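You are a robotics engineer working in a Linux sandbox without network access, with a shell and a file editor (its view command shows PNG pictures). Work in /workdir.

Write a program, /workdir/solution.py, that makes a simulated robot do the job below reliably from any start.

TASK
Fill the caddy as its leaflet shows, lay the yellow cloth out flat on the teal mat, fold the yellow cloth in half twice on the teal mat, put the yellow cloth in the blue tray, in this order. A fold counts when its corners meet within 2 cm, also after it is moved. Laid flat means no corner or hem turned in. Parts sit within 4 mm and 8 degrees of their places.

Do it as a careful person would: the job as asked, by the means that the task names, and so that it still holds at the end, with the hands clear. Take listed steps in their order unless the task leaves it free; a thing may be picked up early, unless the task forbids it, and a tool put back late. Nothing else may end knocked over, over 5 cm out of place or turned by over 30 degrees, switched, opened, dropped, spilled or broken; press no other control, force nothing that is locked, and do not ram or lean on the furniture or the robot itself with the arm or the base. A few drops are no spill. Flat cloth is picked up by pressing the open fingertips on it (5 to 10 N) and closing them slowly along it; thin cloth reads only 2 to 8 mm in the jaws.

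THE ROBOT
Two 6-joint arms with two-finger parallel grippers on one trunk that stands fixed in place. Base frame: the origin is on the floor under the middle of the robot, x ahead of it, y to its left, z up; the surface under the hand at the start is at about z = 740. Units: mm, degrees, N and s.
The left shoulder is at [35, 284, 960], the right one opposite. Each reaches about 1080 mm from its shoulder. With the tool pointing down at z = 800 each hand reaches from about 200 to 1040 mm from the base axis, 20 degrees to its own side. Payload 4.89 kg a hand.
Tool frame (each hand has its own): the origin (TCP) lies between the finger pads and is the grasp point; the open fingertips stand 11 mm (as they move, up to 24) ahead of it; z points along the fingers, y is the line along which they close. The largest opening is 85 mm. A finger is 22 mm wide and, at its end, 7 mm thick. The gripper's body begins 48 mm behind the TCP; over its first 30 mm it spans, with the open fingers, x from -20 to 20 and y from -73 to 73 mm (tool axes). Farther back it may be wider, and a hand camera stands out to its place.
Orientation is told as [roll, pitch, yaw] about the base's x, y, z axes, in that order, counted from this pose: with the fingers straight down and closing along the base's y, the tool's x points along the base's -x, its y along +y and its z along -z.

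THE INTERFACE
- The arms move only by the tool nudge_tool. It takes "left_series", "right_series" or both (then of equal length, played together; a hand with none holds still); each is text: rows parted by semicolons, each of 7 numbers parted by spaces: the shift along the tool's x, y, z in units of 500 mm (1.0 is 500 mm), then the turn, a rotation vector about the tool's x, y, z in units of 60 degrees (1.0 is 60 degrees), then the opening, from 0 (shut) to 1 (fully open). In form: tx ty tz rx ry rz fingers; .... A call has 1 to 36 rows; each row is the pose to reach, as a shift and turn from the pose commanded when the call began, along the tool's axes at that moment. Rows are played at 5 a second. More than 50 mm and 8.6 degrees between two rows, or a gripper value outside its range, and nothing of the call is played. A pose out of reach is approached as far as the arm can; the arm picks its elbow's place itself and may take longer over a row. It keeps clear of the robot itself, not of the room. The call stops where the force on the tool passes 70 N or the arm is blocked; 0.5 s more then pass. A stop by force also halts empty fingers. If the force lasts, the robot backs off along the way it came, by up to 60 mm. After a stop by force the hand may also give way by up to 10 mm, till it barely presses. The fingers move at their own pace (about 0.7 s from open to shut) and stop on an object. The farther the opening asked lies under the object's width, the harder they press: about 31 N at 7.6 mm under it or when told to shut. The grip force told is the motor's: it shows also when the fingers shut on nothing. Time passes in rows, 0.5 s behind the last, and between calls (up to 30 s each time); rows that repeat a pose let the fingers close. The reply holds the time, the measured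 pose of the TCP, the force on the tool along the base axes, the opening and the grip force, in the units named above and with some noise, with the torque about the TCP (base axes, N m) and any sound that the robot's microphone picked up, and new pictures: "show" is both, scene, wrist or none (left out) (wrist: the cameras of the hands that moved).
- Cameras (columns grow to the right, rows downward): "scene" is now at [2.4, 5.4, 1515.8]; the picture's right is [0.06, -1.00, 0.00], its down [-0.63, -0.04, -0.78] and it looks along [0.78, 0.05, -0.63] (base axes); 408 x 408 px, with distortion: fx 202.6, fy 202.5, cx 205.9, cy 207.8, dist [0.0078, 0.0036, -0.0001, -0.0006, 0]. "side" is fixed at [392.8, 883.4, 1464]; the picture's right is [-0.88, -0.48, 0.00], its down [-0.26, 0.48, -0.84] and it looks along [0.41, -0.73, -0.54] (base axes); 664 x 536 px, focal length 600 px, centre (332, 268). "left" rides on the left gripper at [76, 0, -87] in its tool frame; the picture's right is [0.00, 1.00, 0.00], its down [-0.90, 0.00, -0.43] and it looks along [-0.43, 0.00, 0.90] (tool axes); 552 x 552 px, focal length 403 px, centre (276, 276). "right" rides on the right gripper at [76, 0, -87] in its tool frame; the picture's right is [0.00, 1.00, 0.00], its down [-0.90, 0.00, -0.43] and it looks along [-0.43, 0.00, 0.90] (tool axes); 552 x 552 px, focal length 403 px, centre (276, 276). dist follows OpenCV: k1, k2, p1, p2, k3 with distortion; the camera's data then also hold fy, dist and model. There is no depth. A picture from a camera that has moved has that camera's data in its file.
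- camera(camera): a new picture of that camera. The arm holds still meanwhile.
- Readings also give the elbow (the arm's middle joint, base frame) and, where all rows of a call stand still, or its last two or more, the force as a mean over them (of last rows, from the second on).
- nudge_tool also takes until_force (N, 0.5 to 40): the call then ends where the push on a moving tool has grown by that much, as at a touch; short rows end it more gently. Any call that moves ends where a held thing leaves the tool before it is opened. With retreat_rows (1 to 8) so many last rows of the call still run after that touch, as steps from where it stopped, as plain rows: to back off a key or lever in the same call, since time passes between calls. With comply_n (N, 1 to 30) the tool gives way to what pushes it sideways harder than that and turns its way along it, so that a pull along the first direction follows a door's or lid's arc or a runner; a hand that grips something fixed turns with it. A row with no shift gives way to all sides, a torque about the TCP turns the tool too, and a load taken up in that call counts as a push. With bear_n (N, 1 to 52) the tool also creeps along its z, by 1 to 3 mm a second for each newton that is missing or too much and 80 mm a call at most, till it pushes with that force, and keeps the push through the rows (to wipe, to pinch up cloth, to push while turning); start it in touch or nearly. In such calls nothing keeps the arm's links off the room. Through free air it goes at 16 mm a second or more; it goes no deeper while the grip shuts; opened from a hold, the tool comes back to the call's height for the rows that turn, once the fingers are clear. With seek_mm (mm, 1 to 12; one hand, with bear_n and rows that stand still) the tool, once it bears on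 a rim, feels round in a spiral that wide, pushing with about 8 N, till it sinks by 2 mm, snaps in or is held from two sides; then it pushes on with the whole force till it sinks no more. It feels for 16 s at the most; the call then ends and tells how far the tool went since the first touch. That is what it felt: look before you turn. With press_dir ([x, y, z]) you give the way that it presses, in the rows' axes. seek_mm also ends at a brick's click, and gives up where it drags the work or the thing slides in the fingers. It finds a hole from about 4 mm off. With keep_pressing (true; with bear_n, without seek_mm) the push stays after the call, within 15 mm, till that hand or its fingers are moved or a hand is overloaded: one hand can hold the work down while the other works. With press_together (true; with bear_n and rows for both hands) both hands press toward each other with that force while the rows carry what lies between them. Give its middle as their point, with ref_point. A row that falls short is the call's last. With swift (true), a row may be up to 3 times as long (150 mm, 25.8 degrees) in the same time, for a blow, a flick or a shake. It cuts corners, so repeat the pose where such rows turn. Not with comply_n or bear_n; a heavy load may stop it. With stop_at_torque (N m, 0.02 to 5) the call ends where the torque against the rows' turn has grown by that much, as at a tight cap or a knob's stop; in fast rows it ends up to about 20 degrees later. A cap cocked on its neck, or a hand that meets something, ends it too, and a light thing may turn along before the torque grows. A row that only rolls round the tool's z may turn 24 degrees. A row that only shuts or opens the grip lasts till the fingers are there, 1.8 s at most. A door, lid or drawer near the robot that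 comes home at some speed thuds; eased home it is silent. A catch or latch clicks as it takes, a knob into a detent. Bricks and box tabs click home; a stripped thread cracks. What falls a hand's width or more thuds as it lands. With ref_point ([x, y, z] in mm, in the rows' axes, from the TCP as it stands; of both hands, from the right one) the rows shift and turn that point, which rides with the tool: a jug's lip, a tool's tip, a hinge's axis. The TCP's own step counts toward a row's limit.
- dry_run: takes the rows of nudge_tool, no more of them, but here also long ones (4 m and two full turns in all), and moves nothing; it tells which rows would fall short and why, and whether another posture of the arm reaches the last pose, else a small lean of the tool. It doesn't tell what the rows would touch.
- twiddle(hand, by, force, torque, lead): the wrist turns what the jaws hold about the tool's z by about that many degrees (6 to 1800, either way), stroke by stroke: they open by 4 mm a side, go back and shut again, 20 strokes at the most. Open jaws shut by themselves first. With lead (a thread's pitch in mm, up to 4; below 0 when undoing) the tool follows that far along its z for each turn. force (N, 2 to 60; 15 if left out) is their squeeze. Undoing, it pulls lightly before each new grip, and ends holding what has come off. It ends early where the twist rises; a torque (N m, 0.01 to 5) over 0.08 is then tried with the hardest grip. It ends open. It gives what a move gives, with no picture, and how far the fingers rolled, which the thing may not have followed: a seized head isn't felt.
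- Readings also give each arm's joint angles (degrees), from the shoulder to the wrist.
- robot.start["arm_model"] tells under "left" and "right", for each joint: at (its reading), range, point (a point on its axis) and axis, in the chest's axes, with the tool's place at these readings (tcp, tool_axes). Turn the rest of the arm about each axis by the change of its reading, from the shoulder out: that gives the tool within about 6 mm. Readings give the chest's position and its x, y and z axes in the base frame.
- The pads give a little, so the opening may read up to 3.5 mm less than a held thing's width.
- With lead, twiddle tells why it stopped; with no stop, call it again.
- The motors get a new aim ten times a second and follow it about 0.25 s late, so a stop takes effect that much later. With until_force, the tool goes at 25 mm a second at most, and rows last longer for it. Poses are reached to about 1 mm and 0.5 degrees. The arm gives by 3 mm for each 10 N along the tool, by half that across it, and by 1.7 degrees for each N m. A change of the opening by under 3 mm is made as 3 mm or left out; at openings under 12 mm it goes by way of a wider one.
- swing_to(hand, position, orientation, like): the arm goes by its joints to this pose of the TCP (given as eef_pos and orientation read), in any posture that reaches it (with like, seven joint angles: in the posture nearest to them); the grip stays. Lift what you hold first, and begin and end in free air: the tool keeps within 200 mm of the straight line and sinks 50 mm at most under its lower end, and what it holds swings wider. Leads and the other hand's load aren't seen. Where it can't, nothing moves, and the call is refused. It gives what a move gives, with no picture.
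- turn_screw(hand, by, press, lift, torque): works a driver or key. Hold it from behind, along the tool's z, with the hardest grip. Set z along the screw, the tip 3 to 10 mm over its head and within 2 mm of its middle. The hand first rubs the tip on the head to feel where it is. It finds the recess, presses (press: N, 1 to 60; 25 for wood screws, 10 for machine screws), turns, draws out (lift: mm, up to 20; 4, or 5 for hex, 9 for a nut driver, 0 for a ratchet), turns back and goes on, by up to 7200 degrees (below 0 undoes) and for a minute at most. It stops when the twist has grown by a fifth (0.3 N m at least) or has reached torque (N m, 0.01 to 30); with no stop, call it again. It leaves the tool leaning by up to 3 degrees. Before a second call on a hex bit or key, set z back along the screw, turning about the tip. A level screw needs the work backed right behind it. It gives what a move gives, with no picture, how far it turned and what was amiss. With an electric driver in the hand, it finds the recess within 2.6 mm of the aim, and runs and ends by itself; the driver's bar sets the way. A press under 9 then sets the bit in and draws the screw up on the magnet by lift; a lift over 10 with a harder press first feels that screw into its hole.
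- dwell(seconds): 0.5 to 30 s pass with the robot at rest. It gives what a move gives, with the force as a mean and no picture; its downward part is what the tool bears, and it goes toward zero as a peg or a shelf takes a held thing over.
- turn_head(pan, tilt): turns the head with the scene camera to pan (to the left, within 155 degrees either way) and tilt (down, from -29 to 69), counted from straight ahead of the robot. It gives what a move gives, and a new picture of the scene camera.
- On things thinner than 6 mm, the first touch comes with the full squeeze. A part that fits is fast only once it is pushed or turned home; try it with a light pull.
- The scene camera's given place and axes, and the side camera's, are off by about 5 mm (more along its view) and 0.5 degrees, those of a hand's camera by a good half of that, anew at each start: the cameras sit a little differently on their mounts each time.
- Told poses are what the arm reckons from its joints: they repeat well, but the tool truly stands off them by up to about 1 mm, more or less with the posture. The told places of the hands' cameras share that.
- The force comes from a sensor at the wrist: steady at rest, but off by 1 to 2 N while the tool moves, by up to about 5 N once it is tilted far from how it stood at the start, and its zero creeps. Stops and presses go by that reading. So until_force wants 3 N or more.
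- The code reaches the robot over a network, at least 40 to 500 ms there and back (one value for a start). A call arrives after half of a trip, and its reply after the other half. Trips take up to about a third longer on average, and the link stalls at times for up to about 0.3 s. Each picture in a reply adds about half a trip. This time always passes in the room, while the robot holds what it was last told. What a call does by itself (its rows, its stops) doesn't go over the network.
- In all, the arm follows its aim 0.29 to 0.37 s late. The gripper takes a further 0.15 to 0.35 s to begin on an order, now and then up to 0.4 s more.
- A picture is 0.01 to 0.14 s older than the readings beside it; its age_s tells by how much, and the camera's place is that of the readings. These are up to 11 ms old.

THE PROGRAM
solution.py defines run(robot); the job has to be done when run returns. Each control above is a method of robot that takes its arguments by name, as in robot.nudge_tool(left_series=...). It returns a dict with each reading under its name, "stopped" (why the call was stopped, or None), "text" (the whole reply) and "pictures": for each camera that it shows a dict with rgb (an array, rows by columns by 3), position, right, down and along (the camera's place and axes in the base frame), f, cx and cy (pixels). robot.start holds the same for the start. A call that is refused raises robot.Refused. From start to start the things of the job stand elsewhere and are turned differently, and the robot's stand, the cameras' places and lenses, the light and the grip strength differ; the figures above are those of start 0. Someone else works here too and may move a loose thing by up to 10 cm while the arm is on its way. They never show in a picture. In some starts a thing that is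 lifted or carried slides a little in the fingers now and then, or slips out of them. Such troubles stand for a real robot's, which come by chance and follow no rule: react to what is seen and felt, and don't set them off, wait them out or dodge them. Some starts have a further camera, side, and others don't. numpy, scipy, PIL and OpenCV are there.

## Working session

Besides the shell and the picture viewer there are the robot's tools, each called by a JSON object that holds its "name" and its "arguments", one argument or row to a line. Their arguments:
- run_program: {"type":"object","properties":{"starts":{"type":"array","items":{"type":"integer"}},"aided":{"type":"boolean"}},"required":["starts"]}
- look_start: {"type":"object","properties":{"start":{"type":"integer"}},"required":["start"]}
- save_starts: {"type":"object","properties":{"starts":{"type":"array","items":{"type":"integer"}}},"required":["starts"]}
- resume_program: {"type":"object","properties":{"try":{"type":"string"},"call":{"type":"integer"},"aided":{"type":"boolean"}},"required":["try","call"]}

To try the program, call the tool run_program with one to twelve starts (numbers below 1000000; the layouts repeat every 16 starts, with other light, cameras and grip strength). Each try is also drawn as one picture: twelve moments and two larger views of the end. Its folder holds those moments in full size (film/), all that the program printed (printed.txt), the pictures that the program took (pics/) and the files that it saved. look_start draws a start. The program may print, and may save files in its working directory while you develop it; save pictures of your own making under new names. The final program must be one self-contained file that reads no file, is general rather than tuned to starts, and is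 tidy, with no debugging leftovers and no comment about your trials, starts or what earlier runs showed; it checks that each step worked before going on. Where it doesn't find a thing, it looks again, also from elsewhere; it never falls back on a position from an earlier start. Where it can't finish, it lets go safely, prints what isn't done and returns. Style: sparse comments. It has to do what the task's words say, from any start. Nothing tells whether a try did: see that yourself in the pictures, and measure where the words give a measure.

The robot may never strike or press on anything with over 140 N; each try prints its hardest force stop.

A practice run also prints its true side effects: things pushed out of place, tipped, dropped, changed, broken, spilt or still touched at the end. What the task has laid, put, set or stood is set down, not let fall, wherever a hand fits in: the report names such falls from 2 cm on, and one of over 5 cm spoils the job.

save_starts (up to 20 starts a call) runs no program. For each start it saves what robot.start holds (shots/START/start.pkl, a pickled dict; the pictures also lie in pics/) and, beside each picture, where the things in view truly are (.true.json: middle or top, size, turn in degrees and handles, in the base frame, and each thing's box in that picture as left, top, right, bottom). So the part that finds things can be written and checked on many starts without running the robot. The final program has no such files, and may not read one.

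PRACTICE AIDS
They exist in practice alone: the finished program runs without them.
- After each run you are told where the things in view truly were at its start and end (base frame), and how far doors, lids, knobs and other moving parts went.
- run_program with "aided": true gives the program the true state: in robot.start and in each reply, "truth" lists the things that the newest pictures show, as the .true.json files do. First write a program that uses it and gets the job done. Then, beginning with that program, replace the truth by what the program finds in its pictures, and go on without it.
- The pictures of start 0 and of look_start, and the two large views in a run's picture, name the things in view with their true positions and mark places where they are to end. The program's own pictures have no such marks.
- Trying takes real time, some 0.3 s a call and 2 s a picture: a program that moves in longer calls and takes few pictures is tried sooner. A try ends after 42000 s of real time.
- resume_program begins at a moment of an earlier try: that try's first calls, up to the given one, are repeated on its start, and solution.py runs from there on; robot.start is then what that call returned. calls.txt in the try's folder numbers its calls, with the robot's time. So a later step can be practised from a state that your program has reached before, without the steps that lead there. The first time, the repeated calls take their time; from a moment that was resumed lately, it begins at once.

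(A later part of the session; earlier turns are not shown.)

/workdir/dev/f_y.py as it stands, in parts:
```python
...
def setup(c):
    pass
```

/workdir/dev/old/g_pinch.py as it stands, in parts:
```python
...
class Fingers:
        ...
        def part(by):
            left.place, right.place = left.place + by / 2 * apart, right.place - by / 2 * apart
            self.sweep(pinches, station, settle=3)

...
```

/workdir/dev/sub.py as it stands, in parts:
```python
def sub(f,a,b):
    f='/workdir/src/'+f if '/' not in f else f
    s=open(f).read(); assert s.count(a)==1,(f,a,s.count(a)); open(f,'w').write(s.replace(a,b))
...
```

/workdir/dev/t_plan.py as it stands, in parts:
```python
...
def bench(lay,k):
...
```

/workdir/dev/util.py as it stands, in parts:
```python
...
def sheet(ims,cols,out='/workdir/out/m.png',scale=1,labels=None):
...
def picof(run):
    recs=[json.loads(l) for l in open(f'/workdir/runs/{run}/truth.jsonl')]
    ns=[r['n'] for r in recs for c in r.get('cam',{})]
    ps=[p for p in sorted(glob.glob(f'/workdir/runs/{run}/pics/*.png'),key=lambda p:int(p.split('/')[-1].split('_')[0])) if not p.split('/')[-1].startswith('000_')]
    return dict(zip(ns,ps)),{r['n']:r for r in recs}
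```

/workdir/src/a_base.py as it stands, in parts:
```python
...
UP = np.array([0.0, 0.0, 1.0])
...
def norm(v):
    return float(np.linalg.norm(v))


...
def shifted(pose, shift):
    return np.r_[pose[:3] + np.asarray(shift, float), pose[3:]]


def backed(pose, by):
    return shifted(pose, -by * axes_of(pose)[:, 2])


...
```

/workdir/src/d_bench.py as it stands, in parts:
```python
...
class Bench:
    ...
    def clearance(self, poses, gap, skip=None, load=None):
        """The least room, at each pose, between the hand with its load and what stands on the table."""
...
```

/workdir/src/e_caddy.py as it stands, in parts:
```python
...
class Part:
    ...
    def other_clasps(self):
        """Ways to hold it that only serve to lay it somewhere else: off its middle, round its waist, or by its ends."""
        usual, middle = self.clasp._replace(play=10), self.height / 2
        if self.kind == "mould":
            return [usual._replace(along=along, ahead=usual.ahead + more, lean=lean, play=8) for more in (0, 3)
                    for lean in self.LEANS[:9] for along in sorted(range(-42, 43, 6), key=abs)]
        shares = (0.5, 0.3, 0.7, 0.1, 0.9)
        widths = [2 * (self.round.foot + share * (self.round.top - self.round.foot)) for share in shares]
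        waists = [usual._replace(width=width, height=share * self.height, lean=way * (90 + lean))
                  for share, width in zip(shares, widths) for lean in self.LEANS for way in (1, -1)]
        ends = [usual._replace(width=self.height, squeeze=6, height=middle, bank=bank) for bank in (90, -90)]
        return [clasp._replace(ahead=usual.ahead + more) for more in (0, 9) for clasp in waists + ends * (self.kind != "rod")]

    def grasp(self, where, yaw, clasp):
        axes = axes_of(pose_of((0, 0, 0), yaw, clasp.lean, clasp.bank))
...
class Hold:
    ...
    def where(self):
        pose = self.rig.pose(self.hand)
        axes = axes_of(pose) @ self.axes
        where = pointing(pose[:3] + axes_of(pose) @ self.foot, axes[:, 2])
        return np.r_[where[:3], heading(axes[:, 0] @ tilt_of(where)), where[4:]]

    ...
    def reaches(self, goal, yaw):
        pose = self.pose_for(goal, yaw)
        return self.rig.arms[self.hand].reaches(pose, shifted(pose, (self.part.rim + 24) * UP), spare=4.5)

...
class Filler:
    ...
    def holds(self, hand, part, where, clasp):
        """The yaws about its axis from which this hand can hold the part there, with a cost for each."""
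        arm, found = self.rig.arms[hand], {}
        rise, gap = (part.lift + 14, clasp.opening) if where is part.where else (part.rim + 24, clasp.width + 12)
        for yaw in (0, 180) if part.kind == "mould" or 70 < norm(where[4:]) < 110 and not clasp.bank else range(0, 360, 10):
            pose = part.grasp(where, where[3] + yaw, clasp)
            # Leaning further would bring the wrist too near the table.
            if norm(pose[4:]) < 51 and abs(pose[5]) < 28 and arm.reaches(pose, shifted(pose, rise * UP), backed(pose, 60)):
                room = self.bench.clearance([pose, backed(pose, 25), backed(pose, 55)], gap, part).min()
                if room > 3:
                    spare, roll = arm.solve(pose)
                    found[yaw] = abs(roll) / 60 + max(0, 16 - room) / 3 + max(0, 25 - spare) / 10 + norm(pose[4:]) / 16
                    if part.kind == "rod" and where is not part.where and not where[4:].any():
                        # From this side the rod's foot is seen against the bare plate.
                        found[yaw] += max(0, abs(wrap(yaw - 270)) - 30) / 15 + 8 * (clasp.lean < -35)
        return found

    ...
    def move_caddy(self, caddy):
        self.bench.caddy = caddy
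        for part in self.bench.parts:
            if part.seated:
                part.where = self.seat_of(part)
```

```bash
cd /workdir && cat dev/util.py dev/t_lie.py | head -90; grep -n "RINGS =" -A3 src/*.py; grep -n "def gripper_blocks" -A22 src/*.py
```

```text
import json,glob,numpy as np,cv2
from PIL import Image
def pic(path):
    d=json.load(open(path[:-4]+'.json')); d={k:(np.array(v,float) if isinstance(v,list) else v) for k,v in d.items()}
    d['rgb']=np.array(Image.open(path).convert('RGB')); return d
def truth(s):
    T={}
    for f in glob.glob(f'/workdir/shots/{s}/pics/*.true.json'):
        for t in json.load(open(f))['things']: T[t['name']]=t
    return T
def sheet(ims,cols,out='/workdir/out/m.png',scale=1,labels=None):
    ims=[np.array(Image.open(i).convert('RGB')) if isinstance(i,str) else i for i in ims]
    ims=[np.dstack([i]*3) if i.ndim==2 else i for i in ims]
    ims=[cv2.resize(np.ascontiguousarray(i).astype(np.uint8),None,fx=scale,fy=scale,interpolation=cv2.INTER_AREA if scale<1 else cv2.INTER_CUBIC) for i in ims]
    h=max(i.shape[0] for i in ims);w=max(i.shape[1] for i in ims)
    S=np.zeros((h*((len(ims)-1)//cols+1),w*cols,3),np.uint8)
    for k,i in enumerate(ims):
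        if labels: cv2.putText(i,str(labels[k]),(4,16),0,.5,(255,0,0),2)
        S[k//cols*h:k//cols*h+i.shape[0],k%cols*w:k%cols*w+i.shape[1]]=i
    Image.fromarray(S).save(out)
def load():
    ns={}
    for f in sorted(glob.glob('/workdir/src/[a-z]_*.py')): exec(compile(open(f).read(),f,'exec'),ns)
    return ns
def draw(view,pts,im=None,col=(0,255,0),k=1):
    if im is None: im=cv2.resize(view.rgb.astype(np.uint8),None,fx=k,fy=k,interpolation=cv2.INTER_CUBIC)
    for u,v in view.project(pts):
        if abs(u)<1e4 and abs(v)<1e4: cv2.circle(im,(int(((u+.5)*k-.5)*16),int(((v+.5)*k-.5)*16)),16,col,-1,cv2.LINE_AA,4)
    return im
def picof(run):
    recs=[json.loads(l) for l in open(f'/workdir/runs/{run}/truth.jsonl')]
    ns=[r['n'] for r in recs for c in r.get('cam',{})]
    ps=[p for p in sorted(glob.glob(f'/workdir/runs/{run}/pics/*.png'),key=lambda p:int(p.split('/')[-1].split('_')[0])) if not p.split('/')[-1].startswith('000_')]
    return dict(zip(ns,ps)),{r['n']:r for r in recs}
import sys,json,pickle,re,time; sys.path.insert(0,'/workdir/dev')
from util import *
N=load(); globals().update(N); N['note']=lambda *a,**k: N.__setitem__('last',a)
np.set_printoptions(precision=1,suppress=True,linewidth=200)
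def setup(run):
    l=open(f'/workdir/runs/{run}/log.txt').readline()
    nums=[np.array([float(x) for x in re.findall(r'-?[\d.]+',g)]) for g in re.findall(r'\[([^\]r]*)\]',l)]
    b=Bench.__new__(Bench); b.mat,b.caddy,b.tray=nums[2:5]; b.table=b.mat[2]; b.block=None; b.holds={}
    b.parts=[Part("mould","purple")]+[Part(k,c) for k in RINGS for c in ("white","pink")]
    f=Filler.__new__(Filler); f.bench=b
    return f,nums[0],white_gains(pic(f'/workdir/runs/{run}/pics/000_left.png'))
def aim(v,z): return (v.place+v.axes[:,2]*(z-v.place[2])/v.axes[2,2])[:2]
if __name__=='__main__':
    ims=[]
    for run,ks in (('047_start37',('115','117','122','124')),('047_start41',('147','149','151','153'))):
        f,m,g=setup(run)
        for k in ks:
            v=View(pic(f'/workdir/runs/{run}/pics/{k}_left.png'),g,m,85); p=f.bench.parts[4]; t=time.time()
            sh=lying_shape('cup','pink'); c=list(sh.candidates([v],at(aim(v,740),740),220,lambda g:f.open_ground(p,g)))
            w=f.spot_fallen(p,v,aim(v,740)); print(run,k,[round(float(s),2) for _,s in c],w,round(time.time()-t,1),round(N['last'][1][0],2))
            ims.append(draw(v,placed(sh.top,c[0][0] if w is None else w)))
    sheet(ims,4,scale=.55)
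src/b_view.py:252:RINGS = {"pot": (86.0, -47.0, 20.5, 24.9, 21.0), "cup": (78.0, 42.0, 23.3, 27.7, 24.0), "rod": (24.0, 50.0, 4.9, 9.3, 44.0)}
src/b_view.py-253-MOULD_SEAT = (0.0, -47.0)
src/b_view.py-254-# length, radius at the foot, radius at the top
src/b_view.py-255-ROUND = {"pot": (41.0, 20.0, 21.0), "cup": (62.0, 22.0, 27.8), "rod": (110.0, 4.5, 4.5)}
src/b_view.py:15:def gripper_blocks(gap):
src/b_view.py-16-    """Corner points, in tool axes, of the convex pieces of the fingers and the body."""
src/b_view.py-17-    tip, face = tip_ahead(gap), gap / 2
src/b_view.py-18-    pad = [(11, face, tip), (11, face + 7, tip), (11, face, tip - 38), (11, face + 14, tip - 38)]
src/b_view.py-19-    link = [(14, face - 1, tip - 39), (14, face + 16, tip - 30), (19, face + 27, tip - 56),
src/b_view.py-20-            (19, 0.45 * face + 54, -80), (19, 5, -90)]
src/b_view.py-21-    body = [(20, -2, -50), (20, 30, -50), (34, -2, -84), (20, 36, -84)]
src/b_view.py-22-    return [np.array([(x * sx, y * sy, z) for x, y, z in piece for sx in (-1, 1)], float)
src/b_view.py-23-            for piece in (pad, link, body) for sy in (-1, 1)]
src/b_view.py-24-
src/b_view.py-25-
src/b_view.py-26-# ---------------------------------------------------------------- pictures
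src/b_view.py-27-
src/b_view.py-28-HUES = {"teal": (178, 18, 0.35), "blue": (215, 16, 0.4), "purple": (296, 22, 0.4),
src/b_view.py-29-        "pink": (344, 18, 0.22), "wood": (31, 13, 0.38)}
src/b_view.py-30-
src/b_view.py-31-
src/b_view.py-32-def ramp(value, low, high):
src/b_view.py-33-    return np.clip((value - low) / (high - low), 0.0, 1.0)
src/b_view.py-34-
src/b_view.py-35-
src/b_view.py-36-def white_gains(picture):
src/b_view.py-37-    """Gains that turn the table top a neutral light grey."""
```

```bash
cd /workdir/dev && python3 - <<'E'
from util import *
ims=[];lab=[]
for run,n in (('067_start1',393),('067_start13',365)):
    P,R=picof(run)
    ks=[k for k in sorted(P) if k<=n][-3:]
    ims+=[P[k] for k in ks]; lab+=ks
sheet(ims,3,scale=.7,labels=lab)
E
```

```text
(no output)
```

View /workdir/out/m.png

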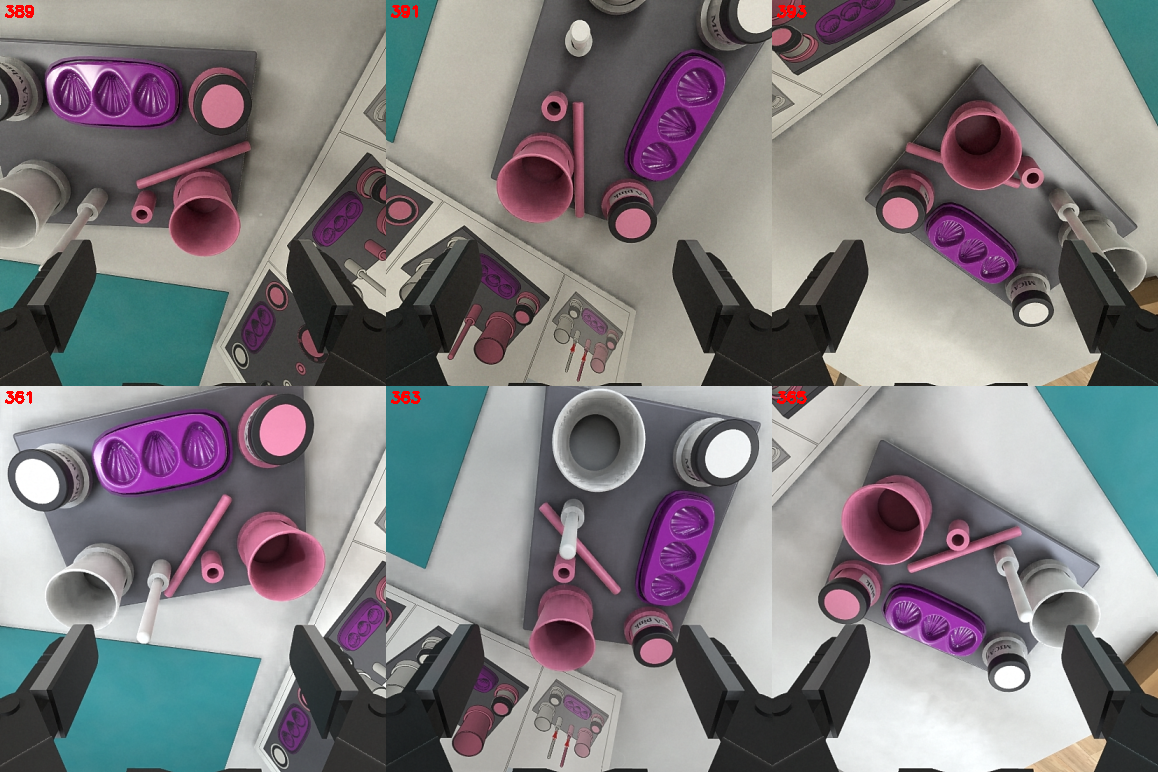

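```bash
cd /workdir/dev && cat > t_rodroom.py <<'E'
from t_plan import *
for a in ('1:393','13:365'):
    s,n=map(int,a.split(':')); run=f'067_start{s}'
    l=next(l for l in open(f'/workdir/runs/{run}/log.txt') if l.startswith(f'[{n} ') and 'found' in l)
    f,b,p=bench(s%16,6); b0=setup(run)[0].bench; b.caddy,b.mat,b.table=b0.caddy,b0.mat,b0.table; f.move_caddy(b.caddy)
    p.where=np.array([float(x) for x in re.findall(r'-?[\d.]+',l.split('[')[2])]); p.stray=True
    out=[]
    for h in (2,6,11,22,33,44,55,66,77,88,99,104,108):
      for lean in (0,9,-9,17,-17,25,-25,33,-33,43,-43):
        for way in (1,-1):
          for play in (10,6):
           for more in (0,9):
            c=p.clasp._replace(play=play,height=h,lean=way*(90+lean),ahead=10+more)
            for yaw in (0,180,10,-10,190,170,20,-20,200,160):
                pose=p.grasp(p.where,p.where[3]+yaw,c)
                if norm(pose[4:])<51 and abs(pose[5])<28:
                    r=b.clearance([pose,backed(pose,25),backed(pose,55)],c.opening,p).min()
                    if r>-3: out.append((round(r,1),h,lean,way,play,more,yaw,b.rig.arms['left'].reaches(pose,shifted(pose,72*UP),backed(pose,60))))
    out.sort(reverse=True)
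    print(a); print([o for o in out if o[-1]][:6]); print([o for o in out if o[-1] and o[6]%180==0][:6]);print([o for o in out if o[-1] and o[6]%180==0 and o[4]==10][:6])
E
python3 t_rodroom.py | sed 's/np.float64//g;s/np.True_/T/g'
```

```text
1:393
[((2.5), 108, 9, 1, 10, 0, 10, True), ((2.5), 108, 9, 1, 6, 0, 10, True), ((2.3), 108, 9, 1, 10, 9, 10, True), ((1.6), 108, 9, 1, 6, 9, 10, True), ((1.5), 108, 9, 1, 6, 0, 0, True), ((1.5), 108, 9, -1, 6, 0, 180, True)]
[((1.5), 108, 9, 1, 6, 0, 0, True), ((1.5), 108, 9, -1, 6, 0, 180, True), ((0.2), 108, 9, 1, 10, 9, 0, True), ((0.2), 108, 9, -1, 10, 9, 180, True), ((0.1), 108, 9, 1, 6, 9, 0, True), ((0.1), 108, 9, -1, 6, 9, 180, True)]
[((0.2), 108, 9, 1, 10, 9, 0, True), ((0.2), 108, 9, -1, 10, 9, 180, True), ((-0.2), 108, 9, 1, 10, 0, 0, True), ((-0.2), 108, 9, -1, 10, 0, 180, True), ((-2.3), 104, 9, 1, 10, 0, 0, True), ((-2.3), 104, 9, -1, 10, 0, 180, True)]
13:365
[((3.4), 22, 25, 1, 6, 9, 10, True), ((3.4), 11, 25, 1, 6, 0, 10, True), ((3.3), 22, 33, 1, 6, 9, 10, True), ((3.2), 11, 17, 1, 6, 0, 10, True), ((3.0), 33, 9, 1, 6, 9, 20, True), ((3.0), 33, 0, 1, 6, 9, 20, True)]
[((-1.2), 108, -43, 1, 6, 9, 0, True), ((-1.2), 108, -43, -1, 6, 9, 180, True), ((-1.7), 108, -17, 1, 6, 9, 0, True), ((-1.7), 108, -17, -1, 6, 9, 180, True), ((-1.7), 108, -33, 1, 6, 9, 0, True), ((-1.7), 108, -33, -1, 6, 9, 180, True)]
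[((-2.0), 108, -43, 1, 10, 9, 0, True), ((-2.0), 108, -43, -1, 10, 9, 180, True), ((-2.4), 108, -33, 1, 10, 9, 0, True), ((-2.4), 108, -33, -1, 10, 9, 180, True), ((-2.5), 108, -17, 1, 10, 9, 0, True), ((-2.5), 108, -17, -1, 10, 9, 180, True)]
```

```bash
cd /workdir/dev && cat sub.py && python3 - <<'E'
from sub import *
sub('e_caddy.py','''        shares = (0.5, 0.3, 0.7, 0.1, 0.9)
''','''        shares = (0.5, 0.3, 0.7, 0.1, 0.9) + (0.02, 0.98) * (self.kind == "rod")
''')
sub('e_caddy.py','''        ends = [usual._replace(width=self.height, squeeze=6, height=middle, bank=bank) for bank in (90, -90)]
        return [clasp._replace(ahead=usual.ahead + more) for more in (0, 9) for clasp in waists + ends * (self.kind != "rod")]
''','''        ends = [usual._replace(width=self.height, squeeze=6, height=middle, bank=bank) for bank in (90, -90)]
        return [clasp._replace(ahead=usual.ahead + more, play=play) for play in ((10, 6) if self.kind == "rod" else (10,))
                for more in (0, 9) for clasp in waists + ends * (self.kind != "rod")]
''')
sub('e_caddy.py','''        for yaw in (0, 180) if part.kind == "mould" or 70 < norm(where[4:]) < 110 and not clasp.bank else range(0, 360, 10):
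''','''        lying = part.kind == "mould" or 70 < norm(where[4:]) < 110 and not clasp.bank
        for yaw in (0, 180) + (10, 170, 190, 350) * (clasp.play < 8) if lying else range(0, 360, 10):
''')
sub('e_caddy.py','''                if room > 3:
''','''                if room > min(3, clasp.play / 4):
''')
E
python3 t_plan.py 067 1:393 13:365
```

```text
def sub(f,a,b):
    f='/workdir/src/'+f if '/' not in f else f
    s=open(f).read(); assert s.count(a)==1,(f,a,s.count(a)); open(f,'w').write(s.replace(a,b))
def between(f,a,b,new):
    f='/workdir/src/'+f if '/' not in f else f
    s=open(f).read(); assert s.count(a)==1,(f,a,s.count(a)); i=s.index(a); j=s.index(b,i+1) if b else len(s); open(f,'w').write(s[:i]+new+s[j:])
1:393 [888.4 420.2 756.7  31.2 -46.6  77. ] ('pink rod', 'left', False, (9.0, 7.0, 108.0, 10.0, 0.0, 99.0, 0.0, 6.0), array([980.2, 473.7, 780.1,  29.6,   8.9,  10.1]), 2.0)
13:365 [ 929.2  469.   757.2 -111.4   83.8  -32.9] ('pink rod', 'left', False, (9.0, 7.0, 33.0, 10.0, 0.0, 90.0, 0.0, 6.0), array([ 915.5,  438.9,  779.2, -111.4,   -0. ,   10. ]), 2.7)
```

```bash
cd /workdir/dev && cat f_common.py f_slip.py f_fill.py f_all.py clean.py ../src/i_run.py; ls
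```

```text
# ---- development only
import json as _json, traceback as _tb, time as _time, pickle as _pk, re as _re
_LOG = open("log.txt", "w")
_STATE = {"n": 0, "truth": None, "clock": 0, "robot": None, "side": False}
_T0 = _time.time()
np.set_printoptions(suppress=True, linewidth=400, precision=1)
def true(name):
    return next((t for t in _STATE["truth"] or [] if t["name"] == name), None)
def cloth_truth():
    t = true("yellow cloth")
    if not t: return "?"
    c = np.array(t["own_corners"]); d = lambda i, j: round(norm(c[i] - c[j])); m = _STATE.get("mat", np.zeros(6))
    own = np.c_[own_axes(c, m), c[:, 2] - m[2]].round().astype(int)
    return "T " + " ".join(",".join(map(str, p)) for p in own) + f" o={t['lies_open']} d={d(0, 1)},{d(1, 2)},{d(2, 3)},{d(3, 0)},{d(0, 2)},{d(1, 3)}"
class Late(BaseException): pass
def _draw(show, name):
    m = show.middle; g = np.arange(-230, 230.); mat = _STATE["mat"]
    m = np.clip(m, show.origin + 250, show.origin + 410)
    X, Y = np.meshgrid(m[0] - g, m[1] - g, indexing="ij")
    v = show._views[-1]; im = v.sample(v.rgb, v.project(placed(np.dstack([X, Y, np.full(X.shape, 3.)]), mat))).clip(0, 255).astype(np.uint8)
    px = lambda p: (int(m[1] - p[1] + 230), int(m[0] - p[0] + 230))
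    for p, c in zip(show.points[::3], show.cut[::3]): cv2.circle(im, px(p), 0, (255, 0, 255) if c else (0, 0, 0))
    for c in show.corners: cv2.circle(im, px(c.tip), 7, (255, 0, 0), 1); cv2.putText(im, f"{c.merit:.1f}", px(c.tip + (0, -9)), 0, .5, (255, 0, 0), 1)
    t = true("yellow cloth")
    for k, c in enumerate(t["own_corners"] if t else []):
        c = own_axes(c, mat); cv2.drawMarker(im, px(c), (0, 0, 255), cv2.MARKER_CROSS, 8); cv2.putText(im, str(k), px(c + (0, 18)), 0, .5, (0, 0, 255), 1)
    cv2.imwrite(name, im[..., ::-1], [cv2.IMWRITE_JPEG_QUALITY, 90])
def note(*a, show=None, also=None, eyes=()):
    tag = str(a[0]); extra = ""; n = _STATE["n"]
    if tag.startswith("@@") and _STATE["aided"]:
        for cam in list(eyes) or ["side" if _STATE["side"] else "scene"]:
            rgb = _STATE["robot"].camera(camera=cam)["pictures"][cam]["rgb"]
            cv2.imwrite(f"p_{n:04d}_{cam}.jpg", np.asarray(rgb)[..., ::-1], [cv2.IMWRITE_JPEG_QUALITY, 92])
        extra = cloth_truth()
    elif tag.startswith("@") and not tag.startswith("@@"): extra = cloth_truth()
    line = " ".join(map(str, a))
    if "Traceback" not in line: line = line.replace("\n", " ")
    line = _re.sub(r"np\.float\d+|array|np\.int\d+", "", line); line = _re.sub(r"(\d\.\d\d)\d+", r"\1", line); line = _re.sub(r"(\d)\.(?=[\] ,])", r"\1", line); line = _re.sub(r" +", " ", line).replace("([", "[").replace("])", "]").replace("[ ", "[")
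    print(f"[{n} {_STATE['clock']:.0f}s {_time.time()-_T0:.0f}r]", line, "|", extra, file=_LOG, flush=True)
    if show is not None and show.found: _draw(show, f"o_{n:04d}.jpg")
    if also is not None and also.found: _draw(also, f"o_{n:04d}b.jpg")
    if _time.time() - _T0 > _STATE.get("cap", 1e9) or tag in _STATE.get("until", ()):
        _STATE["cap"] = 1e9; _STATE["until"] = (); raise Late()
_init = Outline.__init__
def _keep(self, bench, views, *a):
    self._views = list(views); _init(self, bench, self._views, *a)
Outline.__init__ = _keep
class Spy:
    def __init__(s, r):
        s._r = r; s.start = r.start; s.Refused = r.Refused; s._t = open("truth.jsonl", "w")
        _STATE.update(truth=r.start.get("truth"), robot=s, side="side" in r.start["pictures"], aided="truth" in r.start)
    def __getattr__(s, name):
        def call(**k):
            r = getattr(s._r, name)(**k); _STATE["n"] += 1
            _STATE["clock"] = r.get("clock", _STATE["clock"])
            rec = {"n": _STATE["n"], "name": name, "opts": {a: b for a, b in k.items() if "series" not in a}, "stopped": r.get("stopped")}
            rec.update({a: b for a, b in r.items() if a.startswith(HANDS) and "joint" not in a and "elbow" not in a})
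            if r.get("pictures"):
                rec["cam"] = {c: np.array(p["position"]).tolist() for c, p in r["pictures"].items()}
                if r.get("truth"): _STATE["truth"] = rec["truth"] = r["truth"]
            rec["say"] = [l for l in r.get("text", "").split("\n") if not l.startswith(("left_", "right_", "chest", "head", "clock", "left joints", "right joints", "taken"))]
            print(_json.dumps(rec, default=float), file=s._t, flush=True)
            return r
        return call
def save_state(bench):
    first = bench.rig.robot.start; _STATE['mat'] = bench.mat
    _pk.dump({"start": {k: first[k] for k in ("arm_model", "chest position")}, "gains": bench.rig.gains, "mounts": bench.rig.mounts, "side": _STATE["side"],
              **{k: getattr(bench, k) for k in ("table", "mat", "caddy", "block", "tray", "edge")}}, open("state.pkl", "wb"))
def resumed(robot, folder, gaps=None):
    """A bench as it stood after the caddy was filled in that run."""
    s = _pk.load(open(f"/workdir/runs/{folder}/state.pkl", "rb"))
    robot.start.setdefault("pictures", {})
    spy = Spy(robot); spy.start = {**robot.start, **s["start"], "pictures": {}}
    bench = Bench(spy); _STATE.update(side=s["side"], aided=True)
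    for k in ("table", "mat", "caddy", "block", "tray", "edge"): setattr(bench, k, s[k])
    bench.rig.gains, bench.rig.mounts = s["gains"], s["mounts"]
    for p in bench.parts:
        w = placed(p.seat, bench.caddy); p.where, p.seated = stand(w, w[2], bench.caddy[3]), True
    for h in HANDS:
        if bench.rig.gap(h) < 13: bench.rig.gaps[h] = 0.0
    save_state(bench)
    return bench
_carry = Filler.carry; _done = {}; _rng = np.random.default_rng(); DROPS = {"mould": 1, "pot": 1, "cup": 1, "rod": 1}
def _true_of(part):
    return next((t for t in _STATE["truth"] if (t["name"].startswith(part.colour) or part.kind == "mould") and part.kind in t["name"] and "block" not in t["name"]), None)
def _slip(self, hold, goal):
    bench, rig, part, hand = self.bench, self.rig, hold.part, hold.hand
    if _done.get(part.name, 0) < DROPS[part.kind] and (np.abs(own_axes(goal, bench.caddy)) < (130, 100)).all() and not hold.lost():
        _done[part.name] = _done.get(part.name, 0) + 1
        path = [rig.pose(hand)] + bench.route(hand, goal, rig.gap(hand), part, hold.load())
        rows = [p for a, b in zip(path, path[1:]) for p in np.linspace(a, b, int(max(norm((b - a)[:3]) / 24, np.abs((b - a)[3:]).sum() / 7.5)) + 2)[1:]]
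        n = len(rows); k0 = int(_rng.integers(max(n - 8, 0), n - 1) if _rng.random() < 0.55 and n > 2 else _rng.integers(0, n))
        rows = (rows + rows[-1:] * 3)[:k0 + 4]
        rig.play({hand: [(p, rig.gaps[hand] if k < k0 else hold.clasp.width + 8) for k, p in enumerate(rows)]})
        note("DROPPED", part.name, k0, n); return not hold.lost()
    return _carry(self, hold, goal)
Filler.carry = _slip
_locate = Round.locate
_stray = Filler.spot_stray
def _spot(self, part, xy):
    def locate(*a):
        r = _locate(part.round, *a); t = _true_of(part)
        note("truth", t and (t["centre"], t["tilt"]), "off", t and round(norm(r[0][:3] - t["centre"]), 1), "tilt", round(np.degrees(np.arccos(r[0][5]))))
        return r
    part.round.locate = locate
    return _stray(self, part, xy)
Filler.spot_stray = _spot
_search = Bench.search
def _few(self, name, finder, first, hands=HANDS):
    count = itertools.count()
    def limited(view, xy):
        if next(count) >= 4: raise Trouble("search cut short: " + name)
        return finder(view, xy)
    return _search(self, name, limited, first, hands)
Bench.search = _few
_bring = Filler.bring; _tries = {}
def _goes_on(self, part):
    if part not in self.bench.parts: return
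    try:
        _tries[part.name] = _tries.get(part.name, 0) + 1
        if _tries[part.name] > 10: raise Trouble("too many tries")
        _bring(self, part)
    except Trouble as e:
        t = _true_of(part); note("GIVEN UP", part.name, e, t and (t["centre"], t["tilt"], t["yaw"])); self.let_go()
        part.seated = True; part.body = (lambda b: lambda: b)(part.body())
Filler.bring = _goes_on
def run(robot):
    try:
        bench = Bench(Spy(robot))
        views = bench.survey()
        note(bench.rig.mounts, bench.mat, bench.caddy, bench.tray, bench.edge)
        Filler(bench).run(views)
        bench.park("left")
        note("DONE")
    except Exception:
        note(_tb.format_exc()); print(_tb.format_exc()[-300:])
_run, _Bench, _fill, _let = run, Bench.__init__, Filler.run, Filler.let_go
def _filled(self, views):
    b = self.bench; note(b.rig.mounts, b.mat, b.caddy, b.tray, b.edge)
    _fill(self, views); save_state(b); note("FILLED")
def _let_go(self):
    note(_tb.format_exc()); _let(self)
Filler.run, Filler.let_go = _filled, _let_go
def run(robot):
    _STATE["cap"] = CAP
    try:
        _run(Spy(robot)); note("DONE")
    except Late:
        note("LATE")
    except Exception:
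        note(_tb.format_exc()); print(_tb.format_exc()[-200:])
CAP = 30000
import ast,glob,re
s=''.join(open(f).read() for f in sorted(glob.glob('/workdir/src/[a-z]_*.py')))
t=ast.parse(s); L=s.split('\n'); kill=set()
for n in ast.walk(t):
    if isinstance(n,ast.Expr) and isinstance(n.value,ast.Call) and getattr(n.value.func,'id','')=='note': kill|=set(range(n.lineno-1,n.end_lineno))
s='\n'.join(l for i,l in enumerate(L) if i not in kill)
L=s.split('\n')
for n in ast.walk(ast.parse(s)):
    if isinstance(n,ast.ExceptHandler) and n.name and not any(isinstance(m,ast.Name) and m.id==n.name for m in ast.walk(n)):
        L[n.lineno-1]=L[n.lineno-1].replace(' as '+n.name,'')
s='\n'.join(L); s=re.sub(r'\n{4,}','\n\n\n',s)
open('/workdir/solution.py','w').write(s); t=ast.parse(s)
print(len(s.split('\n')),'lines; longest',max(map(len,s.split('\n'))),'; >130:',sum(len(l)>130 for l in s.split('\n')))
for f in ast.walk(t):
    if isinstance(f,ast.FunctionDef):
        st={n.id for n in ast.walk(f) if isinstance(n,ast.Name) and isinstance(n.ctx,ast.Store)}|{a.arg for a in f.args.args}|{h.name for h in ast.walk(f) if isinstance(h,ast.ExceptHandler) and h.name}
        ld={n.id for n in ast.walk(f) if isinstance(n,ast.Name) and isinstance(n.ctx,ast.Load)}
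        u=st-ld-{'_','self'}
        if u: print('unused in',f.name,u)
names=[n.name for n in ast.walk(t) if isinstance(n,(ast.FunctionDef,ast.ClassDef))]+[x.id for n in t.body if isinstance(n,ast.Assign) for g in n.targets for x in ast.walk(g) if isinstance(x,ast.Name)]
names+=[n.attr for n in ast.walk(t) if isinstance(n,ast.Attribute) and isinstance(n.ctx,ast.Store)]
print('never used:',{n for n in names if len(re.findall(r'\b'+n+r'\b',s))<2 and not n.startswith('__')}, 'note' in re.findall(r'\bnote\b(?=\()',s))


def run(robot):
    bench = Bench(robot)
    filler, cloth = Filler(bench), None
    try:
        filler.run(bench.survey())
        cloth = Cloth(bench)
        cloth.run()
    except Exception as trouble:
        missing = [f"the {part.name} is not in the caddy" for part in bench.parts if not part.seated]
        print(f"Stopped: {trouble}. Not done:", "; ".join(missing + list(Cloth.STEPS[cloth.done if cloth else 0:])))
        with contextlib.suppress(Trouble):
            filler.let_go()
            if cloth:
                cloth.set_down()
    for hand in HANDS if bench.mat is not None else ():
        with contextlib.suppress(Trouble):
            bench.park(hand)
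__pycache__
build.sh
cl.py
clean.py
f_all.py
f_common.py
f_data.py
f_drop.py
f_fill.py
f_lay.py
f_prim.py
f_relay.py
f_slip.py
f_tray.py
f_tray2.py
f_twice.py
f_x.py
f_y.py
f_z.py
fstat.py
hovers.py
lg.sh
meas.py
meas2.py
meas3.py
mock.py
odd.py
old
osheet.py
reach.py
round.py
sh.py
short.py
show.py
sl.py
sstat.py
sub.py
t_cup.py
t_det.py
t_held.py
t_held2.py
t_held3.py
t_held4.py
t_held5.py
t_lie.py
t_lie2.py
t_lie3.py
t_lie4.py
t_m12.py
t_m41.py
t_mould.py
t_mould2.py
t_mould3.py
t_neg.py
t_plan.py
t_ref.py
t_rodroom.py
t_round.py
t_route.py
tab.py
util.py
v.py
```

```bash
cd /workdir/dev && time python3 mock.py 0,6,11 2>&1 | tail -15
```

```text
slide [-48.   0.] 0; slide [-64.   0.] 0; slide [-60.   0.] 0; see 89 239; slide [-91.  -0.] 0; see 113 300; slide [-30. -13.] -90; see 138 367; slide [0. 0.] 180; slide [-91.  -0.] 0; slide [-8.  0.] 0; 
start 6 200.0 ok 197 527 7
    hands y_flat:310/take_hem:234/slide_hem:183/slide_to:190/slide:130 28
    hands flat:310/take_hem:216/hem_at_edge:196/watch_edge:85/watch:79 28
    hands fold:350/take_hem:216/hem_at_edge:196/watch_edge:85/watch:79 34
    hands _stack:398/take_hem:234/slide_hem:183/slide_to:190/slide:130 33
    roomleft put_away:406/lay_in_tray:424/slip_out:204 7
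    roomright put_away:406/lay_in_tray:424/slip_out:204 7
slide [-48.   0.] 0; slide [-64.   0.] 0; slide [-60.   0.] 0; see 90 240; slide [-91.  -0.] 0; see 114 301; slide [-30.  12.] 90; see 139 369; slide [0. 0.] 180; slide [-92.   0.] 0; slide [-8. -0.] 0; 
start 11 -200.0 ok 191 511 7
    hands y_flat:310/take_hem:234/slide_hem:183/slide_to:190/slide:130 28
    hands flat:310/take_hem:216/hem_at_edge:196/watch_edge:85/watch:79 28
    hands fold:350/take_hem:216/hem_at_edge:196/watch_edge:85/watch:79 34
    roomleft fold_again:392/fold:372/sweep:175 6
    roomright put_away:406/lay_in_tray:424/slip_out:204 7
real	0m22.196s
user	0m22.404s
sys	0m0.849s
```

```bash
cd /workdir/dev && python3 mock.py 0,1,2,3,4,5,6,7,8,9,10,11,12,13,14,15 2>&1 | grep -E "^start|room" | grep -v slip_out | cut -c1-110
```

```text
start 0 0.0 ok 198 525 7
start 1 100.0 ok 198 526 8
start 2 0.0 ok 198 525 7
start 3 150.0 ok 197 526 7
start 4 0.0 ok 198 525 7
start 5 100.0 ok 197 526 8
start 6 200.0 ok 197 527 8
start 7 100.0 ok 198 527 7
start 8 50.0 ok 198 526 7
start 9 100.0 ok 197 526 7
    roomleft open_out:285/trail:277/sweep:175 7
start 10 0.0 ok 198 525 7
start 11 -200.0 ok 191 511 7
    roomleft fold_again:392/fold:372/sweep:175 6
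start 12 200.0 ok 196 524 9
start 13 100.0 ok 197 525 7
start 14 200.0 ok 196 526 7
start 15 200.0 ok 197 528 8
```

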